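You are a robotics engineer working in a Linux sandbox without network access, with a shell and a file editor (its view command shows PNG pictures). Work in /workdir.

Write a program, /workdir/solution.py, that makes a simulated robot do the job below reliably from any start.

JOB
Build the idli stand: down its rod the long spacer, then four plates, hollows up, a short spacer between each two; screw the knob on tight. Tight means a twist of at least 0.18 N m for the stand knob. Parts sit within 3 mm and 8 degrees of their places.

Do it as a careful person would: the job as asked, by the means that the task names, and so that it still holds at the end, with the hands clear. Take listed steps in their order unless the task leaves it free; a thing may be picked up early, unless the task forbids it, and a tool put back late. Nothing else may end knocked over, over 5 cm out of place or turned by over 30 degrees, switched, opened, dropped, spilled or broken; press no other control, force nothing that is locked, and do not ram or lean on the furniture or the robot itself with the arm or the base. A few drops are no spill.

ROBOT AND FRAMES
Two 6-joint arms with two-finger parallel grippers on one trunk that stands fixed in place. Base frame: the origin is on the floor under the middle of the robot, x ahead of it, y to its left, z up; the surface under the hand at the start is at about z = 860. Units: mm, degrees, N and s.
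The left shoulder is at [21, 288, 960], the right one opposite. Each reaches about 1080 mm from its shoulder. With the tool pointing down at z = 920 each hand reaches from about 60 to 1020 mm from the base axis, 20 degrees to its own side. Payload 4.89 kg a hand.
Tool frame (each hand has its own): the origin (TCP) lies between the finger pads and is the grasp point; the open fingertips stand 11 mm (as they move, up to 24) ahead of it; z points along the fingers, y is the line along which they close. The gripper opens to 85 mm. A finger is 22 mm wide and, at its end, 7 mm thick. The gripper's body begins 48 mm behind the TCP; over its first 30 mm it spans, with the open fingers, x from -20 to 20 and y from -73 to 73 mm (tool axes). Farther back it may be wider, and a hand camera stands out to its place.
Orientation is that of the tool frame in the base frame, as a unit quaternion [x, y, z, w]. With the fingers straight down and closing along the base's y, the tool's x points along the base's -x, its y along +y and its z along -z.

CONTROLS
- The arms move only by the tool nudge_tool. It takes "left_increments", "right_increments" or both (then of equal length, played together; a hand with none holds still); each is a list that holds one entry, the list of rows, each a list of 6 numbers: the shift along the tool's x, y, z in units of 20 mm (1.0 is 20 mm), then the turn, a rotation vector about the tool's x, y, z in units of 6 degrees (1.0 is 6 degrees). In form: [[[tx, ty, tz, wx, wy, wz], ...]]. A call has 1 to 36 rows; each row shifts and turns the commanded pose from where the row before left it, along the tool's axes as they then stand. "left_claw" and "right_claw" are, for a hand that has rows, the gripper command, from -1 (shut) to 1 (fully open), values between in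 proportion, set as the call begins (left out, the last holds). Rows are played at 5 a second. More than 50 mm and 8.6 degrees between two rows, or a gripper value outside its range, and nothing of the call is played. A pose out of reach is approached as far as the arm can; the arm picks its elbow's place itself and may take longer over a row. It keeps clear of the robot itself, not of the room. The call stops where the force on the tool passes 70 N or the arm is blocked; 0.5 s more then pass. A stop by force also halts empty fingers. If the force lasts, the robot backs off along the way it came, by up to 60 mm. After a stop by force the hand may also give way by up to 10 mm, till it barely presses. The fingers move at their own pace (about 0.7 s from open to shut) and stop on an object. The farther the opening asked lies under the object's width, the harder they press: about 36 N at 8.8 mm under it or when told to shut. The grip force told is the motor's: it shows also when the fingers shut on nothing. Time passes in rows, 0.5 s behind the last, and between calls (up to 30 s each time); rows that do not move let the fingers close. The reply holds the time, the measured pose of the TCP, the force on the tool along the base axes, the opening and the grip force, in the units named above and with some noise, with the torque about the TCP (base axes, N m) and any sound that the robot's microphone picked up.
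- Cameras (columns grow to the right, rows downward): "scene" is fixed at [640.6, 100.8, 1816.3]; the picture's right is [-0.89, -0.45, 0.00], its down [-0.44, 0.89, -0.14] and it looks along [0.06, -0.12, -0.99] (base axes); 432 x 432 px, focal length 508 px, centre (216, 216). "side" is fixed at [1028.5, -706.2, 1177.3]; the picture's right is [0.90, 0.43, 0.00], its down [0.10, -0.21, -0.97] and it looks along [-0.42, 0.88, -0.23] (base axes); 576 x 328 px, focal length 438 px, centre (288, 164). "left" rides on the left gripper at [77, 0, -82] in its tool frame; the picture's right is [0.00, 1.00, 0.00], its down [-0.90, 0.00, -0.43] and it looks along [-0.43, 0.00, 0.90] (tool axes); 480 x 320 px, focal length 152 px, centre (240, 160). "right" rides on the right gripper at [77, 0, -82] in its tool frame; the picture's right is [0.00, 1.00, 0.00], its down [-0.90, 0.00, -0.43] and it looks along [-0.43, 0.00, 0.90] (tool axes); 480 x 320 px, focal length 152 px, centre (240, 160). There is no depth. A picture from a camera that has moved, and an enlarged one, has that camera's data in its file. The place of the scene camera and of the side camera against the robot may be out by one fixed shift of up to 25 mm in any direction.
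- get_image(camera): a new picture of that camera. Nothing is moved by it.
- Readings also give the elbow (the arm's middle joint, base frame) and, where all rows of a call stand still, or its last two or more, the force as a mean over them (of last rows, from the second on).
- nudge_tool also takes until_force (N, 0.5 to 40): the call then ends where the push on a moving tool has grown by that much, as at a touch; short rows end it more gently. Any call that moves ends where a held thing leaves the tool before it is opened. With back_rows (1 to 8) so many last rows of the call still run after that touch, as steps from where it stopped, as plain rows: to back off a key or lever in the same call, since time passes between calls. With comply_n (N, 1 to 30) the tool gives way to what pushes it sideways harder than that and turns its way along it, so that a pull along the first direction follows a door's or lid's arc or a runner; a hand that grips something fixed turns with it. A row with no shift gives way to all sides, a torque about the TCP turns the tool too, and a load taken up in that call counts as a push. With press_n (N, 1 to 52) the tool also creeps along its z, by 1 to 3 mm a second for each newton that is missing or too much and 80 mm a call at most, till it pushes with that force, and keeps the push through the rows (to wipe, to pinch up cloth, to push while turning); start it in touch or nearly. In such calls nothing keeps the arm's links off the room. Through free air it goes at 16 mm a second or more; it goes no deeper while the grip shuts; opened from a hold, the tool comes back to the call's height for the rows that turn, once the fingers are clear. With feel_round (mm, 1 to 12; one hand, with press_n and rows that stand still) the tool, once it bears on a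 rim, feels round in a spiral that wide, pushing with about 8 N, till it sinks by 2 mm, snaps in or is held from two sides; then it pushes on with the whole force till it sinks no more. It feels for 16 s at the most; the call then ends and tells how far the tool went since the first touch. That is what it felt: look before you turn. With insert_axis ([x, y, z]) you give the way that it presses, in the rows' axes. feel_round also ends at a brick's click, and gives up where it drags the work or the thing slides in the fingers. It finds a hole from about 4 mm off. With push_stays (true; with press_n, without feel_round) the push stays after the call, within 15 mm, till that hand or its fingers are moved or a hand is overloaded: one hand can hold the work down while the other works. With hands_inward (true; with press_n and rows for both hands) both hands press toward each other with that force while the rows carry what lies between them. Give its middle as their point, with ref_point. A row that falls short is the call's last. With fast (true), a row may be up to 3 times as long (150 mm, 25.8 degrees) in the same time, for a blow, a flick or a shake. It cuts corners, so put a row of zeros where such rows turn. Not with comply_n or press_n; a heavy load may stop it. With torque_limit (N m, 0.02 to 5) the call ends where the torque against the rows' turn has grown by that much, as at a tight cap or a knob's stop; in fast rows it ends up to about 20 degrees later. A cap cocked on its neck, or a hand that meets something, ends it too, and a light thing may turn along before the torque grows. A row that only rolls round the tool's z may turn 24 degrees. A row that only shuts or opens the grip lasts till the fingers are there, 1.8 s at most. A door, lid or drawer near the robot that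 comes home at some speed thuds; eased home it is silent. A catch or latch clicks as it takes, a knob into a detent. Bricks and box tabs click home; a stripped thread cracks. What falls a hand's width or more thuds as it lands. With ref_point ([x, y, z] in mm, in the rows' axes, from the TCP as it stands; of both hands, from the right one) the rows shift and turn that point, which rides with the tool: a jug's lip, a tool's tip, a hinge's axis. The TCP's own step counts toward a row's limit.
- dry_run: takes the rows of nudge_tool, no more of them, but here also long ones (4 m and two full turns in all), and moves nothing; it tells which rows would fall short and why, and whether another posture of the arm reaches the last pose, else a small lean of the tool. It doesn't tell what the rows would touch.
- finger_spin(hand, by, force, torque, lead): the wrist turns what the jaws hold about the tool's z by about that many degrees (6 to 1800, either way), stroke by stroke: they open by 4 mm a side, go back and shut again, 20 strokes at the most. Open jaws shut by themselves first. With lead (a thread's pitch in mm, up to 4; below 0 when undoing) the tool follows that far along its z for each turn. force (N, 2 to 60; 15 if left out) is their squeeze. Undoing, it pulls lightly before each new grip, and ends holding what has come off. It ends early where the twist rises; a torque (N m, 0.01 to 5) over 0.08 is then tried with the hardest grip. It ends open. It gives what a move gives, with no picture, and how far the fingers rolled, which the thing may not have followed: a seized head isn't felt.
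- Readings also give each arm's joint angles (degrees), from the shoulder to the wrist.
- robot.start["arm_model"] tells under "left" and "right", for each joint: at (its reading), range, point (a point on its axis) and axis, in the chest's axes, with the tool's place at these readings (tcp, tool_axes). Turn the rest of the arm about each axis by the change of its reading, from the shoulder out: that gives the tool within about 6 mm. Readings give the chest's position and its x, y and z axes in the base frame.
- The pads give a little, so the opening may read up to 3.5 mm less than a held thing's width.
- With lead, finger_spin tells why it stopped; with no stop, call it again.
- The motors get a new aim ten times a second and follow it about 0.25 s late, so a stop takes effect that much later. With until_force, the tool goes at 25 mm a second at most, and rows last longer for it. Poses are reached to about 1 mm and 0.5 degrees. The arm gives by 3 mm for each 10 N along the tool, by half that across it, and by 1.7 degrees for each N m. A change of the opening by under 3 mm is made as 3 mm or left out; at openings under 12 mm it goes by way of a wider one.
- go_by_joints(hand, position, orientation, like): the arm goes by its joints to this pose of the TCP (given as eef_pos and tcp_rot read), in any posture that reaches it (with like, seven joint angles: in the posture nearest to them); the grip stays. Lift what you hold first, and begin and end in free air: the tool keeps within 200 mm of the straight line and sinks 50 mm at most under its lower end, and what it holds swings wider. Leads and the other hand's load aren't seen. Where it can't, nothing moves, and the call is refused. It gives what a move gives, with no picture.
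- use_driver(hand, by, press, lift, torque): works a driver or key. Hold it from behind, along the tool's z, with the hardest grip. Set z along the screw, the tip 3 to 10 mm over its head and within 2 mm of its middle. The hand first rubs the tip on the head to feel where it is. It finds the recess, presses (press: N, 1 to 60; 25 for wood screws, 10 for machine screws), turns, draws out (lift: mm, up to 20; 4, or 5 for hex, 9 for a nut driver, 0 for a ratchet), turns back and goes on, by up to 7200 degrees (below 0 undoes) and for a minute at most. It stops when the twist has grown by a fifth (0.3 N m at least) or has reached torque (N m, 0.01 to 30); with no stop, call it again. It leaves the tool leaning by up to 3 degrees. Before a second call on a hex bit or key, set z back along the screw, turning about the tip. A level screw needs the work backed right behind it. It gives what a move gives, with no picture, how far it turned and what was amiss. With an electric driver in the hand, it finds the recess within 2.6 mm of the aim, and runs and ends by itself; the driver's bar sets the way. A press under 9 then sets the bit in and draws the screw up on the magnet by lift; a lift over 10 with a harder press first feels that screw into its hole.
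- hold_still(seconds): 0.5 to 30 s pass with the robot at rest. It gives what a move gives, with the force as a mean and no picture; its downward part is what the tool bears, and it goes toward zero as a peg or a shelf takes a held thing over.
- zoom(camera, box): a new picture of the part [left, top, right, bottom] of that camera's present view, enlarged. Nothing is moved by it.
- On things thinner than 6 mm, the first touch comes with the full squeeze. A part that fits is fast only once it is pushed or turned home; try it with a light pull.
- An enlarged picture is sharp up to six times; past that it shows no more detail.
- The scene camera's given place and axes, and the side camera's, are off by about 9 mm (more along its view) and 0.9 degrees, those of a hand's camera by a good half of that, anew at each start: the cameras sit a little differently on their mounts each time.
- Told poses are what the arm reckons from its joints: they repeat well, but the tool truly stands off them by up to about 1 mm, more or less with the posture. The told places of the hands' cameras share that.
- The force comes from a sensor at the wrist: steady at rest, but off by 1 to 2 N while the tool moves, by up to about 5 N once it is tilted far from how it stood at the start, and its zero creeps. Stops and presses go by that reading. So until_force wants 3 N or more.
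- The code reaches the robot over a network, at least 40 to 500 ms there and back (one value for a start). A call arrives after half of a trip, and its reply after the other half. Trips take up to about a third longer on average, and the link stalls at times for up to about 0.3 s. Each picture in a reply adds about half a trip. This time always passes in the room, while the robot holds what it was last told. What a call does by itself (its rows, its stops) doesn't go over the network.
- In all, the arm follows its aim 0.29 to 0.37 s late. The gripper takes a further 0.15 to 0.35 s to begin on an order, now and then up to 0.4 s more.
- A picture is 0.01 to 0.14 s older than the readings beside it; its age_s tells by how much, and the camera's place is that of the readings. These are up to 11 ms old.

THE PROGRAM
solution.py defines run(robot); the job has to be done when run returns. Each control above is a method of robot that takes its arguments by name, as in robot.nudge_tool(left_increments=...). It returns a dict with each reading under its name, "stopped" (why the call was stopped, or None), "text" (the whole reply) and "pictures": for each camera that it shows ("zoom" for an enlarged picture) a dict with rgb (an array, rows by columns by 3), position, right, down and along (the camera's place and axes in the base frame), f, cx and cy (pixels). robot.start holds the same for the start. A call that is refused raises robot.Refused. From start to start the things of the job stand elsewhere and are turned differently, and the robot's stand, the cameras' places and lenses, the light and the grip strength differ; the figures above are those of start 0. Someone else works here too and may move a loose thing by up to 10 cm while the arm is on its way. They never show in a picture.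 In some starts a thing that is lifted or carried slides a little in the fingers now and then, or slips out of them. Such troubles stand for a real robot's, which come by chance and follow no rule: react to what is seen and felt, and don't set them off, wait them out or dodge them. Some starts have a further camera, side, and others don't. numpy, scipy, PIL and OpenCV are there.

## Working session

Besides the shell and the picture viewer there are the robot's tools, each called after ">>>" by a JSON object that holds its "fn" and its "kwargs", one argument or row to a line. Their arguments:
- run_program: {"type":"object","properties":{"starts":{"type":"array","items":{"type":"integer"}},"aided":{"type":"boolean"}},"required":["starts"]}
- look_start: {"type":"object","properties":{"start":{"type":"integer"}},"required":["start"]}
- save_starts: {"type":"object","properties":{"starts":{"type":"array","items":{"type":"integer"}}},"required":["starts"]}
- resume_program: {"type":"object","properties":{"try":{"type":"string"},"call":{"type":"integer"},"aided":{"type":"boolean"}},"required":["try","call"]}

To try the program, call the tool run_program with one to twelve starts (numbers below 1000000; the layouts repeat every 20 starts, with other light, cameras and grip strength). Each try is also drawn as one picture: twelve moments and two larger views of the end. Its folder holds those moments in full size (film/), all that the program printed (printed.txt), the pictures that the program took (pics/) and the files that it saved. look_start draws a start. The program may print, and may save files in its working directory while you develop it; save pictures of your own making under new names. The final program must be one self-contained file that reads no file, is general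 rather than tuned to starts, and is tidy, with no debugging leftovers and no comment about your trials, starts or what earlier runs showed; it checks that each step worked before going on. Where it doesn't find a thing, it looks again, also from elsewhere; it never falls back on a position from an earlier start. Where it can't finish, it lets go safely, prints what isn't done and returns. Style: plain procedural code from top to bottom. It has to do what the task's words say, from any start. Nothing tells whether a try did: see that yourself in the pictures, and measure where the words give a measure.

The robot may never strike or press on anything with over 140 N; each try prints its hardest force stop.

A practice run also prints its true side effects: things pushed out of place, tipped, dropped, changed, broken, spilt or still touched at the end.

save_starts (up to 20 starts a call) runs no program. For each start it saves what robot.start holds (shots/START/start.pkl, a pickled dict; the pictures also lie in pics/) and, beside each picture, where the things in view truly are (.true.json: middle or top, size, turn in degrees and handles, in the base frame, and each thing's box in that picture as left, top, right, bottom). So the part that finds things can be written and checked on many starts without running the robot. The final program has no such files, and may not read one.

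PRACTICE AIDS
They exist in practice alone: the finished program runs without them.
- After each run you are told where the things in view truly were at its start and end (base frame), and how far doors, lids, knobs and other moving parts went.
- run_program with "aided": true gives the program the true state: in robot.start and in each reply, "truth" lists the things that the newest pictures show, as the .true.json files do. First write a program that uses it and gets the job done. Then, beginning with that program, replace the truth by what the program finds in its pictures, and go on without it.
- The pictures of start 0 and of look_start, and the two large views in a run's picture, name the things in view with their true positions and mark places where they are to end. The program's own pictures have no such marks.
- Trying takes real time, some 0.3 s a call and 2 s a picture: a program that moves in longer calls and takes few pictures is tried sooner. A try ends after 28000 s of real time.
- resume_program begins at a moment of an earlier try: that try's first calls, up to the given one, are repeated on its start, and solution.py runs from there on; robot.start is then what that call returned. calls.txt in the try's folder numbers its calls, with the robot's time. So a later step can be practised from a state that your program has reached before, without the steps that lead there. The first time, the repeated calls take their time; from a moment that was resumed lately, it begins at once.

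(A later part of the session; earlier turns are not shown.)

```bash
cd /workdir && cat src/c_fit.py src/d_find.py
```

```text
# ---------------------------------------------------------------- round parts in pictures
# A part is given by its profile: (radius, height) corners, with the height counted from the part's middle.
# Each corner but the first and the last is a circular edge; upright walls show as outlines.

def spacer_profile(half):
    return ((3.4, 0), (3.4, 1.2 - half), (4.6, -half), (7.9, -half), (7.9, half), (4.6, half), (3.4, half - 1.2), (3.4, 0))


PROFILES = {
    "long spacer": spacer_profile(13),
    "short spacer": spacer_profile(7),
    "knob": ((0, -4), (3.1, -12.8), (4.4, -14), (8.9, -14), (8.9, -4), (14.1, -1), (14.1, 11), (0, 14)),
    "plate": ((66, -12), (69.3, 3), (65, -0.5), (8.9, -0.5), (8.9, 12), (4.3, 12), (3.4, 11), (3.4, -12)),
    "hub": ((8.9, 3), (8.9, 12), (4.3, 12), (3.4, 11), (3.4, 3)),
    "rod": ((2.9, -9), (2.9, -0.8), (2.1, 0), (0, 0)),
}


@lru_cache(maxsize=None)
def edges_seen(kind, slant):
    """Points on the edges that show from so many degrees off a part's axis, and the step along the edge at each."""
    profile = np.array(PROFILES[kind], float)
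    points, steps = [], []
    for radius, height in profile[1:-1]:
        count = int(np.clip(3 * radius, 16, 48))
        turn = np.arange(count) * 2 * np.pi / count
        points.append(np.c_[radius * np.cos(turn), radius * np.sin(turn), np.full(count, height)])
        steps.append(np.c_[-np.sin(turn), np.cos(turn), np.zeros(count)] * 2 * np.pi * radius / count)
    for (radius, low), (next_radius, high) in zip(profile, profile[1:]):
        if radius == next_radius and high > low + 3:
            wall = np.array([[0, side * radius, height] for side in (-1, 1) for height in np.arange(low + 1, high, 2)])
            points.append(wall)
            steps.append(np.tile(2 * UP, (len(wall), 1)))
    points, steps = np.vstack(points), np.vstack(steps)
    solid = cv2.fillPoly(np.zeros((400, 800), np.uint8), [np.int32(10 * (profile + [2, 20]))], 1)
    rays = points[:, None] + np.outer([0.7, 1.5, 3, 5, 8, 12, 18], direction(0, slant))
    section = np.stack([np.hypot(rays[..., 0], rays[..., 1]), rays[..., 2]], -1)
    hidden = sample(cv2.erode(solid, np.ones((5, 5))), 10 * (section + [2, 20])).any(1)
    return points[~hidden], steps[~hidden]


def edge_field(picture, spread):
    """Sharp edges of a picture, whatever their contrast, as doubled directions, spread over so many pixels."""
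    fields = picture.setdefault("fields", {})
    if not fields:
        colours = blur(log_colours(picture), 0.8)
        across, down = cv2.Sobel(colours, -1, 1, 0) / 8, cv2.Sobel(colours, -1, 0, 1) / 8
        doubled = np.dstack([(across ** 2 - down ** 2).mean(2), (2 * across * down).mean(2)])
        fields[0] = doubled / (blur(np.linalg.norm(doubled, axis=2), 2.5) + 2e-4)[..., None]
    spread = round(spread * 2) / 2
    if spread not in fields:
        fields[spread] = blur(fields[0], spread) * np.hypot(1, spread)
    return fields[spread]


def match(pictures, kind, middles, axis, spread):
    """How well a part's edges, with a tolerance of spread mm, are borne out at each of some places, and their length."""
    total, length = np.zeros(len(middles)), 0.0
    centre = middles.mean(0)
    for picture in pictures:
        eye = (picture["position"] - centre) / np.linalg.norm(picture["position"] - centre)
        sideways = np.cross(axis, eye + 1e-6)
        sideways /= np.linalg.norm(sideways)
        axes = np.array([np.cross(sideways, axis), sideways, axis])
        points, steps = (part @ axes for part in edges_seen(kind, 3 * round(np.degrees(np.arccos(axis @ eye)) / 3)))
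        camera = np.array([picture[key] for key in ("right", "down", "along")])
        scale = picture["f"] / np.maximum((centre - picture["position"]) @ camera[2], 50)
        run = (project(picture, centre + points + steps / 2) - project(picture, centre + points - steps / 2)) / scale
        run = run[:, 0] + 1j * run[:, 1]
        normals = -run ** 2 / (np.abs(run) + 1e-9)
        weights = np.float32([normals.real, normals.imag]).T.ravel()
        field = edge_field(picture, spread * scale)
        origins, points = np.float32((middles - picture["position"]) @ camera.T), np.float32(points @ camera.T)
        for first in range(0, len(middles), 4000):
            x, y, z = (origins[first:first + 4000, i, None] + points[:, i] for i in range(3))
            z = picture["f"] / np.maximum(z, 1)
            found = cv2.remap(field, x * z + (picture["cx"] - 0.5), y * z + (picture["cy"] - 0.5), cv2.INTER_LINEAR)
            total[first:first + 4000] += found.reshape(len(x), -1) @ weights
        length += np.abs(run).sum()
    return total / length, length / len(pictures)


def lattice(reach, step):
    """Shifts on a lattice that reaches so far along x, y and z."""
    lines = [np.arange(-(span // step), span // step + 1) * step for span in reach]
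    return np.stack(np.meshgrid(*lines, indexing="ij"), -1).reshape(-1, 3)


def refine(pictures, kind, middle, axis, free=(1, 1, 1), may_tilt=False):
    """Settles a part on the edges near a first guess; free tells along which of x, y and z it may shift."""
    for step in (1.2, 0.6, 0.3, 0.15):
        for _ in range(4):
            axes = [axis]
            if may_tilt:
                nudges = np.linalg.svd(axis[None])[2][1:] * step / (60 if kind == "plate" else 12)
                axes += [(axis + nudge) / np.linalg.norm(axis + nudge) for nudge in (*nudges, *-nudges)]
            middles = middle + lattice(free, 1) * step
            fits, lengths = zip(*(match(pictures, kind, middles, tried, 0.8 * step) for tried in axes))
            turn, shift = np.unravel_index(np.argmax(fits), (len(axes), len(middles)))
            middle, axis = middles[shift], axes[turn]
            if turn == 0 and shift == len(middles) // 2:
                break
    return SimpleNamespace(kind=kind, middle=middle, axis=axis, fit=fits[turn][shift], length=lengths[turn])


def fit_near(pictures, kind, middle, reach, axis=UP, may_tilt=False):
    """The best place for a part of known attitude within some reach of a first guess."""
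    middles = middle + lattice(reach, 1.0)
    best = middles[match(pictures, kind, middles, axis, 0.6)[0].argmax()]
    return refine(pictures, kind, best, axis, np.sign(reach), may_tilt)


def attitudes(kind):
    """Directions, about 15 degrees apart, in which a part's axis may point."""
    tilts = range(0, 181 if kind == "knob" else 91, 15)
    return [direction(heading, tilt) for tilt in tilts
            for heading in np.linspace(0, 360, max(1, round(24 * np.sin(np.radians(tilt)))), endpoint=False)]


def depth_under(kind, axis):
    """How far a part reaches down from its middle."""
    radii, heights = np.transpose(PROFILES[kind])
    return np.max(radii * np.hypot(*axis[:2]) - heights * axis[2])


def fit_loose(pictures, kind, spots):
    """The best place and attitude for a small part that rests on one of some spots."""
    guesses = []
    for axis in attitudes(kind):
        middles = spots + depth_under(kind, axis) * UP
        fits, length = match(pictures, kind, middles, axis, 1.2)
        guesses.append((fits.max() * np.sqrt(length), middles[fits.argmax()], axis))
    guesses.sort(key=lambda guess: -guess[0])
    parts = [refine(pictures, kind, middle, axis, may_tilt=True) for _, middle, axis in guesses[:5]]
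    return max(parts, key=lambda part: part.fit * np.sqrt(part.length))


# ---------------------------------------------------------------- finding the parts

def lean_of(part):
    """Degrees by which a part is off standing upright."""
    return np.degrees(np.arccos(np.clip(part.axis[2], -1, 1)))


def reach_of(part):
    """The radius of a part's footprint."""
    size = SIZES[part.kind]
    return size.radius if lean_of(part) < 8 else np.hypot(size.radius, size.half)


def apart(first, second):
    return np.hypot(*(first - second)[..., :2].T)


def missing(job, kind):
    return job.to_do.count(kind) > sum(part.kind == kind for part in job.parts)


def enlist(job, part):
    """Adds a part that was seen to the loose parts, if it is a new one. Returns whether it is."""
    if part.fit < 0.7 or not missing(job, part.kind) or apart(part.middle, job.rod) < 12:
        return False
    if any(apart(part.middle, other.middle) < 12 for other in job.parts):
        return False
    if part.kind != "knob" and part.kind != "plate" and part.axis[2] < 0:
        part.axis = -part.axis
    resting = floor_at(job, part.middle) + SIZES[part.kind].half
    if lean_of(part) < 5 and abs(part.middle[2] - resting) < 3:
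        part.middle, part.axis = np.r_[part.middle[:2], resting], UP
    job.parts.append(part)
    return True


def inspect(job, spot, kind):
    """Takes a close look at a spot where a plate, or else any small part, may lie. Returns whether a new part does."""
    if kind == "plate":
        middle = np.r_[spot[:2], floor_at(job, spot, 30) + 12]
        pictures = look_round(job, middle, 170)
        return bool(pictures) and enlist(job, fit_near(pictures, kind, middle, (14, 14, 5), may_tilt=True))
    spot = np.r_[spot[:2], floor_at(job, spot)]
    pictures = look_round(job, spot + 12 * UP, 100)
    reach = (12, 12, 8 * (abs(off_board(job, spot)) < 25))
    parts = [fit_loose(pictures, kind, spot + lattice(reach, 2.0)) for kind in SMALL if pictures]
    return bool(parts) and enlist(job, max(parts, key=lambda part: part.fit * np.sqrt(part.length)))


def inspect_dish(job, middle):
    """Looks for small parts that have fallen into a plate or onto the foot, given the middle of its deck."""
    pictures = look_round(job, middle + 8 * UP, 170)
    spots = middle + lattice((60, 60, 8), 2.0)
    spots = spots[(np.abs(apart(spots, middle) - 38) < 22) & (spots[:, 2] < middle[2] + 3)]
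    for kind in SMALL:
        if pictures and missing(job, kind):
            enlist(job, fit_loose(pictures, kind, spots))


def find_stand(job, pictures):
    """Finds the rod's tip, by way of the foot or of the top plate."""
    plates = 4 - job.to_do.count("plate")
    level, radius = (job.base + FOOT + 33 + 30 * (plates - 1), 69) if plates else (job.base + 8, 48)
    job.rod = None
    for spot in round_patches(job, pictures, [level], radius - 3, radius + 3)[:4]:
        guess = np.r_[spot[:2], floor_at(job, spot, 20) + ROD]
        close = look_round(job, guess, 50)
        tip = fit_near(close, "rod", guess, (12, 12, 4)) if close else None
        if tip is not None and tip.fit > 0.55:
            job.rod = tip.middle
            job.top += floor_at(job, spot, 20) - job.base
            job.base = floor_at(job, spot, 20)
            return True
    return False


def survey(job, shift):
    """Looks the counter over with both hands, for the stand, for the parts that are missing, and for clutter."""
    pictures = []
    for arm in job.arms:
        own = []
        for x, y, heading, tilt in ((-280, 330, 110, 0), (-120, 200, 150, 0), (-30, 160, 100, 10), (-110, 60, 70, 40),
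                                    (30, 120, 50, 25), (-170, 150, 45, 5), (-150, 330, 70, 15)):
            target = np.r_[job.middle + shift + [x, -y * arm.side], job.counter]
            own.append(overlook(job, arm, target, heading * arm.side, tilt))
        if arm.counter is None:
            calibrate(job, arm, own)
            own = [with_lens(picture, arm.lens) for picture in own]
        pictures += own
    job.counter = np.mean([arm.counter for arm in job.arms])
    mark_bare(job, pictures)
    trace_board(job, pictures)
    trace_front(job, pictures)
    if job.rod is None and not find_stand(job, pictures):
        return
    board = job.counter + BOARD
    for spot in round_patches(job, pictures, [board + 15], 66, 72)[:8]:
        plates = [part.middle for part in job.parts if part.kind == "plate"]
        if missing(job, "plate") and min(apart(spot, middle) for middle in plates + [job.rod]) > 90:
            inspect(job, spot, "plate")
    misses = 0
    for spot in round_patches(job, pictures, [board + 4, board + 14, board + 26], 6, 18):
        taken = apart(spot, job.rod) < 48 or any(apart(spot, part.middle) < reach_of(part) for part in job.parts)
        if not taken and misses < 6 and any(missing(job, kind) for kind in SMALL):
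            misses += not inspect(job, spot, None)
    plates = 4 - job.to_do.count("plate")
    decks = [np.r_[job.rod[:2], job.base + FOOT + (30 * plates if plates else 0)]]
    for deck in decks + [part.middle for part in job.parts if part.kind == "plate"]:
        if any(missing(job, kind) for kind in SMALL):
            inspect_dish(job, deck)
    map_clutter(job, pictures)


def next_part(job, kind):
    """The loose part of a kind that lies nearest to the stand; looks for it, if need be from other places too."""
    for shift in ((0, 0), (-90, -120), (-90, 120), None):
        parts = [part for part in job.parts if part.kind == kind]
        if parts and job.rod is not None and not job.changed:
            return min(parts, key=lambda part: apart(part.middle, job.rod))
        if shift is not None:
            survey(job, np.array(shift))
            job.changed = False
    raise GiveUp("the stand was not found" if job.rod is None else f"no {kind} was found")
```

```bash
cd /workdir && cat src/e_plan.py src/f_act.py dev.py
```

```text
# ---------------------------------------------------------------- planning grips

CORNER = np.array([-11.0, 0.0, 24.3])  # the fingers' lowest corner in the tool frame, at a positive tilt
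KNOB_HOLD = np.array([0.0, 0.0, 20.7])  # the knob's middle in the tool frame while it is screwed on


@lru_cache(maxsize=None)
def hand_balls(opening):
    """Balls (x, y, z, radius) in the tool frame that enclose the hand."""
    half = opening / 2
    balls = [(0, 0, z, 40) for z in (-115, -145, -175, -205)] + [(0, 0, -242, 52), (84, 0, -96, 22), (58, 0, -115, 12)]
    for x, y in product((-1, 1), repeat=2):
        balls += [(6 * x, y * (half + 4), 18, 5), (6 * x, y * (half + 5), 3, 7), (10 * x, y * (half + 10), -18, 10),
                  (8 * x, y * (half + 22), -35, 12), (-45, 8 * y, -100 + 9 * x, 14), (0, y * (39 + 17 * x), -66, 20)]
    return np.array(balls, float)


def obstacles(job, near, without=None, stand=True):
    """Columns (x, y, radius, top) around a place: the clutter, the stand and the loose parts."""
    columns = []
    plates = [part.middle for part in job.parts if part.kind == "plate"]
    if stand:
        stacked = 4 - job.to_do.count("plate")
        columns += [(*job.rod[:2], 3, job.rod[2]), (*job.rod[:2], 9, job.top), (*job.rod[:2], 48, job.base + FOOT - 4)]
        plates += [np.r_[job.rod[:2], job.base + FOOT + 30 * stacked]] * (stacked > 0)
    for middle in plates:
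        columns += [(*(middle + 66 * direction(heading))[:2], 5, middle[2] + 3) for heading in range(0, 360, 8)]
        columns.append((*middle[:2], 66, middle[2] - 12))
    for part in job.parts:
        if part is not without:
            radius = 9 if part.kind == "plate" else reach_of(part)
            columns.append((*part.middle[:2], radius, part.middle[2] + depth_under(part.kind, -part.axis)))
    columns = np.vstack([np.reshape(columns, (-1, 4)), job.clutter])
    return columns[apart(columns[:, :3], near) < 400]


def room(job, arm, pose, opening, columns):
    """The gap, up to 20 mm, between the hand and what stands about; below zero where a pose can't be taken."""
    wrist = wrist_of(arm, pose)
    if wrist is None or wrist_of(arm, overhead(job, pose)) is None:
        return -1.0
    balls = hand_balls(opening)
    middles = np.vstack([pose[:3] + balls[:, :3] @ tool_axes(*pose[3:]).T, wrist])
    radii = np.r_[balls[:, 3], np.full(len(wrist), 52)]
    heights = middles[:, 2] - radii - floor_at(job, middles, radii)
    if np.any(heights < np.where(radii < 6, 0, 5)):
        return -1.0
    sideways = np.hypot(middles[:, :1] - columns[:, 0], middles[:, 1:2] - columns[:, 1]) - columns[:, 2]
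    gaps = np.hypot(np.maximum(sideways, 0), np.maximum(middles[:, 2:] - columns[:, 3], 0)) - radii[:, None]
    return gaps.min(initial=20.0)


def ranked(job, arm, poses, opening, columns):
    """Those of some poses that leave the hand room, with a score for room and ease, the best first."""
    gaps = [room(job, arm, pose, opening, columns) for pose in poses]
    scored = [(gap - abs(pose[3] - 65 * arm.side) / 25, pose) for gap, pose in zip(gaps, poses) if gap > 1.5]
    return sorted(scored, key=lambda entry: -entry[0])


def jaw_gap(kind):
    """The opening with which the fingers go round a part, or leave it."""
    return SIZES[kind].width + 13


def sighting_pose(job, kind, pose):
    """A pose short of the rod from which its tip shows past the part in the hand."""
    return shifted(overhead(job, pose), -direction(pose[3]) * (130 if kind == "plate" else 70))


def plan_threading(job, part):
    """A hand and its poses for taking an upright spacer or plate and for seating it, or None."""
    size = SIZES[part.kind]
    seat = np.r_[job.rod[:2], job.top - size.mouth]
    plans = []
    for arm in job.arms:
        picks, puts = (
            ranked(job, arm, [pose_with(CORNER, middle + size.grip * UP, heading, size.tilt)
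                              for heading in arm.side * np.arange(0, 400, 10)],
                   jaw_gap(part.kind), obstacles(job, middle, part, stand=middle is not seat))
            for middle in (part.middle, seat))
        for (first, pick), (second, put) in product(picks[:6], puts[:6]):
            way = between(overhead(job, pick), sighting_pose(job, part.kind, put))
            if all(wrist_of(arm, pose) is not None for pose in way):
                plans.append((first + second, arm, pick, put))
    return max(plans, key=lambda plan: plan[0])[1:] if plans else None


def stroke_range(arm, place):
    """The highest and the lowest heading at which the upright tool can stand at a place, or None."""
    headings = [heading for heading in arm.side * np.arange(-90, 450, 5)
                if wrist_of(arm, np.r_[place, heading, 0]) is not None]
    return (max(headings) - 5, min(headings) + 5) if len(headings) > 20 else None


def screwing_arms(job):
    return [arm for arm in job.arms if stroke_range(arm, job.rod + 95 * UP)]


def plan_screwing(job, part):
    """A hand and its pose for taking the upright knob from above, or None."""
    plans = []
    for arm in screwing_arms(job):
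        poses = [pose_with(KNOB_HOLD, part.middle, heading, 0) for heading in arm.side * np.arange(0, 400, 10)]
        for score, pick in ranked(job, arm, poses, jaw_gap("knob"), obstacles(job, part.middle, part))[:1]:
            plans.append((score - np.linalg.norm(job.rod - arm.base) / 50, arm, pick))
    return max(plans, key=lambda plan: plan[0])[1:] if plans else None


def free_spots(job, part):
    """Level, roomy places for setting a part down, the roomiest first."""
    spots = level_grid(job, 40.0, 0.0).reshape(-1, 3)
    spots = spots[(np.abs(off_board(job, spots)) > 40) & (spots[:, 0] > job.front + 100) & (apart(spots, job.rod) < 400)]
    spots[:, 2] = floor_at(job, spots)
    scored = []
    for spot in spots:
        columns = obstacles(job, spot, part)
        gap = min((apart(columns[:, :3], spot) - columns[:, 2]).min(initial=120), 120)
        screwable = any(stroke_range(arm, spot + TRAVEL * UP) for arm in screwing_arms(job))
        if gap > reach_of(part) + 25 and (part.kind != "knob" or screwable):
            scored.append((gap + 40 * (off_board(job, spot) < 0) - apart(spot, part.middle) / 10, spot))
    return [spot for _, spot in sorted(scored, key=lambda entry: -entry[0])[:8]]


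def holding_point(part, first_tilt, second_tilt, second_axis):
    """Where in the tool frame to hold a part's middle, so that the fingers clear the surface before and after a turn."""
    if part.kind == "knob":
        return np.array([0.0, 0.0, 18.0])
    if part.kind == "plate":
        return CORNER - tool_axes(0, first_tilt).T @ UP
    # The middle is kept as deep between the pads as two bounds allow; the part may drop a little when let go.
    points = np.array([0, 0, 14.0]) + lattice((16, 0, 16), 0.5)
    for tilt, depth in ((first_tilt, depth_under(part.kind, part.axis) - 1.5),
                        (second_tilt, depth_under(part.kind, second_axis) + 2.5)):
        up = tool_axes(0, tilt).T @ UP
        points = points[points @ up - min(up @ CORNER, up @ (CORNER * [-1, 1, 1])) <= depth]
    return min(points, key=lambda point: np.linalg.norm(point - [0, 0, 14]), default=None)


def plan_shift(job, part):
    """A hand and its poses for setting a part down on a free spot, upright if one grip allows that, or None."""
    lean, bearing = lean_of(part), np.degrees(np.arctan2(part.axis[1], part.axis[0]))
    spots, opening = free_spots(job, part), jaw_gap(part.kind)
    around = {None: obstacles(job, part.middle, part)} | {i: obstacles(job, spot, part) for i, spot in enumerate(spots)}
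    options = []
    for arm in job.arms:
        headings = arm.side * np.arange(0, 400, 20) if min(lean, 180 - lean) < 8 else bearing + 180 * np.arange(-3, 4)
        for heading, tilt in product(headings, (45,) if part.kind == "plate" else range(-45, 61, 15)):
            # Raising the tool's tilt takes as much off the part's lean toward the heading.
            toward = np.degrees(np.arctan2(part.axis @ direction(heading), part.axis[2]))
            goals = [(0, 100), (toward, 0)]
            goals += [(90, 50), (-90, 50)] * int(lean > 100) if part.kind == "knob" else [(180, 100), (-180, 100)]
            for goal, merit in goals:
                after = np.clip(tilt + toward - goal, -45, 60)
                hold = holding_point(part, tilt, after, direction(0, goal))
                if abs(tilt + toward - goal - after) > 6 or hold is None:
                    continue
                pick = pose_with(hold, part.middle, heading, tilt)
                for score, _ in ranked(job, arm, [pick], opening, around[None]):
                    options.append((merit + score - (abs(tilt - 10) + abs(after - 10)) / 20, arm, pick, hold, after, goal))
    for _, arm, pick, hold, after, goal in sorted(options, key=lambda option: -option[0]):
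        for i, spot in enumerate(spots):
            middle = spot + depth_under(part.kind, direction(0, goal)) * UP
            puts = [pose_with(hold, middle + 4 * UP, heading, after) for heading in arm.side * np.arange(40, 160, 20)]
            for _, put in ranked(job, arm, puts, opening, around[i]):
                if all(wrist_of(arm, pose) is not None for pose in between(overhead(job, pick), overhead(job, put))):
                    return arm, pick, put, spot
    return None


# ---------------------------------------------------------------- handling the parts

def holds(arm, kind):
    return abs(reading(arm, "opening") - SIZES[kind].width + 1) < 3.5


def feel(arm, goal, force=5.0):
    """Goes to a pose slowly and stops at a touch. Returns how far short of it the hand ends."""
    move(arm, goal, step=5, until_force=force)
    return np.linalg.norm((arm.pose - goal)[:3])


def pick_up(job, arm, part, pose):
    """Checks that a part is still there, takes it and lifts it. Returns the pose of the grip, or None."""
    size = SIZES[part.kind]
    job.parts = [other for other in job.parts if other is not part]
    travel(job, arm, overhead(job, pose))
    set_jaws(arm, jaw_gap(part.kind) + 12)
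    feel(arm, shifted(pose, 35 * UP), 8)
    seen = fit_near([close_up(arm, part.middle + (size.half - 3) * part.axis, 55)], size.shape, part.middle, (5, 5, 0), part.axis)
    if seen.fit < 0.55:
        fly(job, arm, overhead(job, pose))
        return None
    pose, part.middle = shifted(pose, seen.middle - part.middle), seen.middle
    set_jaws(arm, jaw_gap(part.kind))
    move(arm, shifted(pose, 30 * UP))
    short = feel(arm, pose)
    if short > 0.7:
        move(arm, shifted(arm.pose, 0.7 * UP))
    if short < 6:
        set_jaws(arm, 0)
    if short >= 6 or not holds(arm, part.kind):
        let_go(job, arm, part.kind)
        return None
    pose = arm.pose
    arm.load = part.kind
    if job.to_do.count("plate") < 4:
        overlap = 69 + reach_of(part) + 6 - apart(part.middle, job.rod)
        if overlap > 0 and part.middle[2] < job.base + 30:
            move(arm, shifted(pose, np.r_[overlap * (part.middle - job.rod)[:2] / apart(part.middle, job.rod), 4]), step=8)
    move(arm, overhead(job, arm.pose), step=CARRY)
    return pose


def let_go(job, arm, kind):
    """Opens the fingers round a part and takes the hand up and away."""
    set_jaws(arm, jaw_gap(kind))
    arm.load = None
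    move(arm, shifted(arm.pose, 30 * UP), step=10)
    move(arm, overhead(job, arm.pose))


def set_down(job, arm, kind, pose):
    """Sets the part in the hand down by touch, at about a pose, if it is still held."""
    travel(job, arm, overhead(job, pose), CARRY)
    if holds(arm, kind):
        feel(arm, shifted(pose, -8 * UP), 4)
    let_go(job, arm, kind)


def track_down(job, kind, spot):
    """Looks for a part where it should be; if it isn't there, the whole counter is due for a new look."""
    inspect(job, spot, kind)
    job.changed |= missing(job, kind)


def shift_part(job, part):
    """Sets a part that can't be used as it lies down on a free spot, turned toward upright."""
    plan = plan_shift(job, part)
    if plan is None:
        raise GiveUp(f"the {part.kind} lies where no hand can take it")
    arm, pick, put, spot = plan
    if pick_up(job, arm, part, pick) is None or not holds(arm, part.kind):
        spot = part.middle
    else:
        set_down(job, arm, part.kind, put)
    arm.load = None
    track_down(job, part.kind, spot)


def in_hand(arm, kind, hold):
    """The mouth of the held part's bore in the tool frame; None if the part is gone or has slid too far."""
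    size = SIZES[kind]
    place, axes = measured(arm)
    due = place + axes @ hold
    if not holds(arm, kind):
        return None
    seen = fit_near([close_up(arm, due + (size.half - 3) * UP, 45)], size.shape, due, (4, 4, 10), may_tilt=kind == "knob")
    if kind == "plate":
        seen = refine([close_up(arm, due, 170)], kind, seen.middle, UP, may_tilt=True)
    if seen.fit < 0.4 or apart(seen.middle, due) > 3 or abs(seen.middle - due)[2] > 4 or lean_of(seen) > (2, 6)[kind == "knob"]:
        return None
    return axes.T @ (seen.middle + size.mouth * seen.axis - place)


def sight_rod(job, arm, poses):
    """The rod's tip as the hand's own camera sees it from some poses, or None."""
    pictures = []
    for pose in poses:
        move(arm, pose, step=CARRY)
        pictures.append(close_up(arm, job.rod, 45))
    tip = fit_near(pictures, "rod", job.rod, (8, 8, 3))
    return tip.middle if tip.fit > 0.55 else None


def lower_on_rod(arm, seat_z):
    """Lowers the hand to a height, and gives way to the side where the part catches. Returns how far short it ends."""
    free = reading(arm, "force")
    for _ in range(10):
        feel(arm, np.r_[arm.pose[:2], seat_z - 5, arm.pose[3:]], 4)
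        short = arm.pose[2] - seat_z
        if short < 3.5 or reading(arm, "opening") < 10:
            break
        push = (reading(arm, "force") - free)[:2]
        move(arm, shifted(arm.pose, np.r_[0.5 * push / max(np.linalg.norm(push), 0.5), 1.5]))
    return short


def is_seated(job, kind):
    """Whether a part shows on top of the stack, in its place."""
    size = SIZES[kind]
    due = np.r_[job.rod[:2], job.top - size.mouth]
    pictures = look_round(job, due + size.half * UP, 50)
    seen = fit_near(pictures, size.shape, due, (4, 4, 4))
    return seen.fit > 0.6 and abs(seen.middle - due)[2] < 2.5


def thread(job, part, arm, pick, put):
    """Takes a spacer or plate and lowers it down the rod. Returns whether it has come to sit in its place."""
    kind, size = part.kind, SIZES[part.kind]
    pick = pick_up(job, arm, part, pick)
    if pick is None:
        track_down(job, kind, part.middle)
        return False
    hold = tool_axes(*pick[3:]).T @ (part.middle - pick[:3])
    sighting = sighting_pose(job, kind, put)
    sideways = 35 * direction(put[3] + 90)
    for _ in range(3):
        if not holds(arm, kind):
            break
        tip = sight_rod(job, arm, [shifted(sighting, sideways), shifted(sighting, -sideways)])
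        mouth = in_hand(arm, kind, hold)
        if tip is None and holds(arm, kind):
            set_down(job, arm, kind, pick)
            job.rod, job.changed = None, True
            return False
        if mouth is None:
            break
        job.rod = tip
        above = pose_with(mouth, tip + 15 * UP, *put[3:])
        move(arm, overhead(job, above), step=CARRY)
        move(arm, above, step=CARRY)
        to_seat = tip[2] - job.top
        short = lower_on_rod(arm, above[2] - 15 - to_seat)
        if short < to_seat - 8 and holds(arm, kind):
            set_jaws(arm, jaw_gap(kind))
            arm.load = None
            feel(arm, shifted(arm.pose, -50 * tool_axes(*put[3:])[:, 2]), 8)
            if is_seated(job, kind):
                return True
            raise GiveUp(f"the {kind} doesn't sit in its place")
        move(arm, overhead(job, arm.pose), step=CARRY)
    if holds(arm, kind):
        set_down(job, arm, kind, pick)
    arm.load = None
    track_down(job, kind, part.middle)
    return False


def twist(arm, angle, step, **options):
    """Turns the upright tool clockwise, as seen from above. Returns why it stopped early, or None."""
    count = int(np.ceil(angle / step))
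    stopped = play(arm, [[0, 0, 0, 0, 0, angle / count / 6]] * count, **options)
    place, arm.axes = measured(arm)
    heading = np.degrees(np.arctan2(arm.axes[1, 0], arm.axes[0, 0]))
    arm.pose = np.r_[place, arm.pose[3] - (arm.pose[3] - heading + 10) % 360 + 10, 0]
    return stopped


def regrip(arm, pose):
    """Lets go of the knob on the rod, winds the wrist back to a pose and shuts the fingers again."""
    set_jaws(arm, jaw_gap("knob"))
    move(arm, shifted(arm.pose, 8 * UP))
    move(arm, shifted(pose, 4 * UP), turn=20)
    move(arm, pose)
    rest = reading(arm, "wrist_torque")[2]
    set_jaws(arm, 0)
    return rest


def screw_on(job, part, arm, pick):
    """Takes the knob, runs it down the thread and tightens it. Returns whether it sits tight."""
    pick = pick_up(job, arm, part, pick)
    tip = None
    if pick is not None and holds(arm, "knob"):
        first, last = stroke_range(arm, job.rod + 95 * UP)
        poses = [np.r_[job.rod + 95 * UP, heading, 0] for heading in (first - 180, first)]
        travel(job, arm, poses[0], CARRY)
        tip = sight_rod(job, arm, poses)
        if tip is None and holds(arm, "knob"):
            set_down(job, arm, "knob", pick)
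            job.rod, job.changed = None, True
            return False
    if tip is None or in_hand(arm, "knob", KNOB_HOLD) is None:
        if arm.load and holds(arm, "knob"):
            set_down(job, arm, "knob", pick)
        arm.load = None
        track_down(job, "knob", part.middle)
        return False
    job.rod = tip
    seated = pose_with(KNOB_HOLD, np.r_[tip[:2], job.top + 14], first, 0)
    on_tip = tip[2] - 3 - job.top
    move(arm, shifted(seated, (on_tip + 15) * UP), step=CARRY)
    lower_on_rod(arm, seated[2] + on_tip - 2)
    for stroke in range(12):
        stopped = twist(arm, arm.pose[3] - last, 15, press_n=10, torque_limit=0.12)
        arm.load = None
        height = arm.pose[2] - seated[2]
        rest = regrip(arm, shifted(seated, np.clip(height, 0, on_tip) * UP))
        if stopped and height < 2.5:
            break
    torques = []
    for _ in range(20):
        twist(arm, 4, 2, press_n=18, push_stays=True)
        torques.append(abs(reading(arm, "wrist_torque")[2] - rest))
        if len(torques) > 1 and min(torques[-2:]) > TIGHT:
            break
    let_go(job, arm, "knob")
    if len(torques) < 2 or np.sort(torques)[-2] < 0.21 or not is_seated(job, "knob"):
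        raise GiveUp("the knob is not tight")
    return True


def put_on(job, kind):
    """Gets the next part onto the rod, whatever befalls it on the way."""
    for _ in range(14):
        part = next_part(job, kind)
        plan = None
        if lean_of(part) < 8:
            plan = plan_screwing(job, part) if kind == "knob" else plan_threading(job, part)
        if plan is None:
            shift_part(job, part)
        elif screw_on(job, part, *plan) if kind == "knob" else thread(job, part, *plan):
            job.top += SIZES[kind].half - SIZES[kind].mouth
            return
    raise GiveUp(f"the {kind} could not be put on")


def run(robot):
    job = SimpleNamespace(arms=[make_arm(robot, "left"), make_arm(robot, "right")], to_do=list(ORDER), parts=[],
                          counter=COUNTER, base=COUNTER + BOARD, top=COUNTER + BOARD + FOOT, rod=None, changed=True)
    try:
        find_board(job)
        while job.to_do:
            put_on(job, job.to_do[0])
            job.to_do.pop(0)
        print("The stand is built and its knob is tight.")
    except GiveUp as trouble:
        print(f"Not finished: {trouble}. Still to be put on: {', '.join(job.to_do)}.")
    for arm in job.arms:
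        fly(job, arm, arm.rest)


# ======================= development logging (not part of the final program)
import time as _time, pickle as _pickle
np.set_printoptions(precision=1,suppress=True,linewidth=220)
_G=SimpleNamespace(truth=[],clock=0,depth=0,calls=0,log=None,job=None)
_NAME={'knob':'stand knob','long spacer':'long spacer','short spacer':'short spacer','plate':'idli plate','hub':'idli plate','rod':'idli stand foot'}
def _say(*a):
    print('%4d %5.0f'%(_G.calls,_G.clock),'  '*_G.depth+' '.join(str(x) for x in a),file=_G.log,flush=True)
def _fmt(x):
    if isinstance(x,SimpleNamespace):
        if hasattr(x,'side'): return x.name
        if hasattr(x,'fit'):
            s='%s@%s lean%.1f fit%.2f'%(x.kind,x.middle,lean_of(x),x.fit)
            T=[t for t in _G.truth if t['name']==_NAME[x.kind]]
            if T:
                off=np.array([0,0,77.2 if x.kind=='rod' else 0])
                t=min(T,key=lambda t:np.linalg.norm(t['centre']+off-x.middle)); s+=' (err%s T%s)'%(x.middle-t['centre']-off,t['tilt'])
            return s
        return ''
    if isinstance(x,(tuple,list)): return '('+','.join(_fmt(v) for v in x)+')' if len(x)<8 else '[..]'
    if isinstance(x,dict): return 'pic'
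    if isinstance(x,np.ndarray) and x.size>12: return '[..]'
    if isinstance(x,(float,np.floating)): return '%.2f'%x
    return str(x)[:60] if isinstance(x,str) else str(x)
def _wrap(name,enter=False,extra=None):
    f=globals()[name]
    def g(*a,**k):
        if enter: _say('>',name,*[_fmt(v) for v in a]); _G.depth+=1
        t=_time.process_time()
        try: r=f(*a,**k)
        finally:
            if enter: _G.depth-=1
        dt=_time.process_time()-t
        _say('<' if enter else '-',name,*([] if enter else [_fmt(v) for v in a[1:2]]),'=',_fmt(r),extra(*a) if extra else '','%.0fs'%dt if dt>2 else '')
        return r
    globals()[name]=g
def _state(arm,*a): return 'at%s F%s Tz%.2f op%s'%(measured(arm)[0],reading(arm,'force'),reading(arm,'wrist_torque')[2],reading(arm,'opening'))
for _n in ('survey','pick_up','set_down','shift_part','thread','screw_on','track_down','inspect','inspect_dish','is_seated','in_hand'): _wrap(_n,True)
for _n in ('fit_near','fit_loose','plan_threading','plan_screwing','plan_shift','enlist'): _wrap(_n)
for _n in ('feel','twist','regrip','lower_on_rod'): _wrap(_n,extra=_state)
_wrap('calibrate',extra=lambda job,arm,p:'%s %.2f'%(np.round(arm.lens,2).tolist(),arm.counter))
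_wrap('trace_board',extra=lambda job,p:(job.board.middle,job.board.half) if hasattr(job,'board') else '')
_wrap('trace_front',extra=lambda job,p:job.front)
_wrap('map_clutter',extra=lambda job,p:len(job.clutter))
class _Robot:
    def __init__(s,r): s.r=r; s.start=r.start; s.Refused=r.Refused
    def __getattr__(s,n):
        def f(**k):
            r=getattr(s.r,n)(**k); _G.calls+=1; _G.clock=r.get('clock',_G.clock)
            if r.get('pictures'): _G.truth=r.get('truth',[])
            st=r.get('stopped')
            if st and 'as much as was asked' not in st and 'torque grew' not in st: _say('!! STOP',st[:150])
            for l in r['text'].split('\n'):
                if not l.startswith(('clock','left_','right_','chest','stopped','right joints','left joints')) and n=='nudge_tool' and l.strip(): _say('| ',l[:200])
            return r
        return f
_run=run
def run(robot):
    _G.log=open('log.txt','w'); _run(_Robot(robot)); print('cpu %.0f'%_time.process_time())
```

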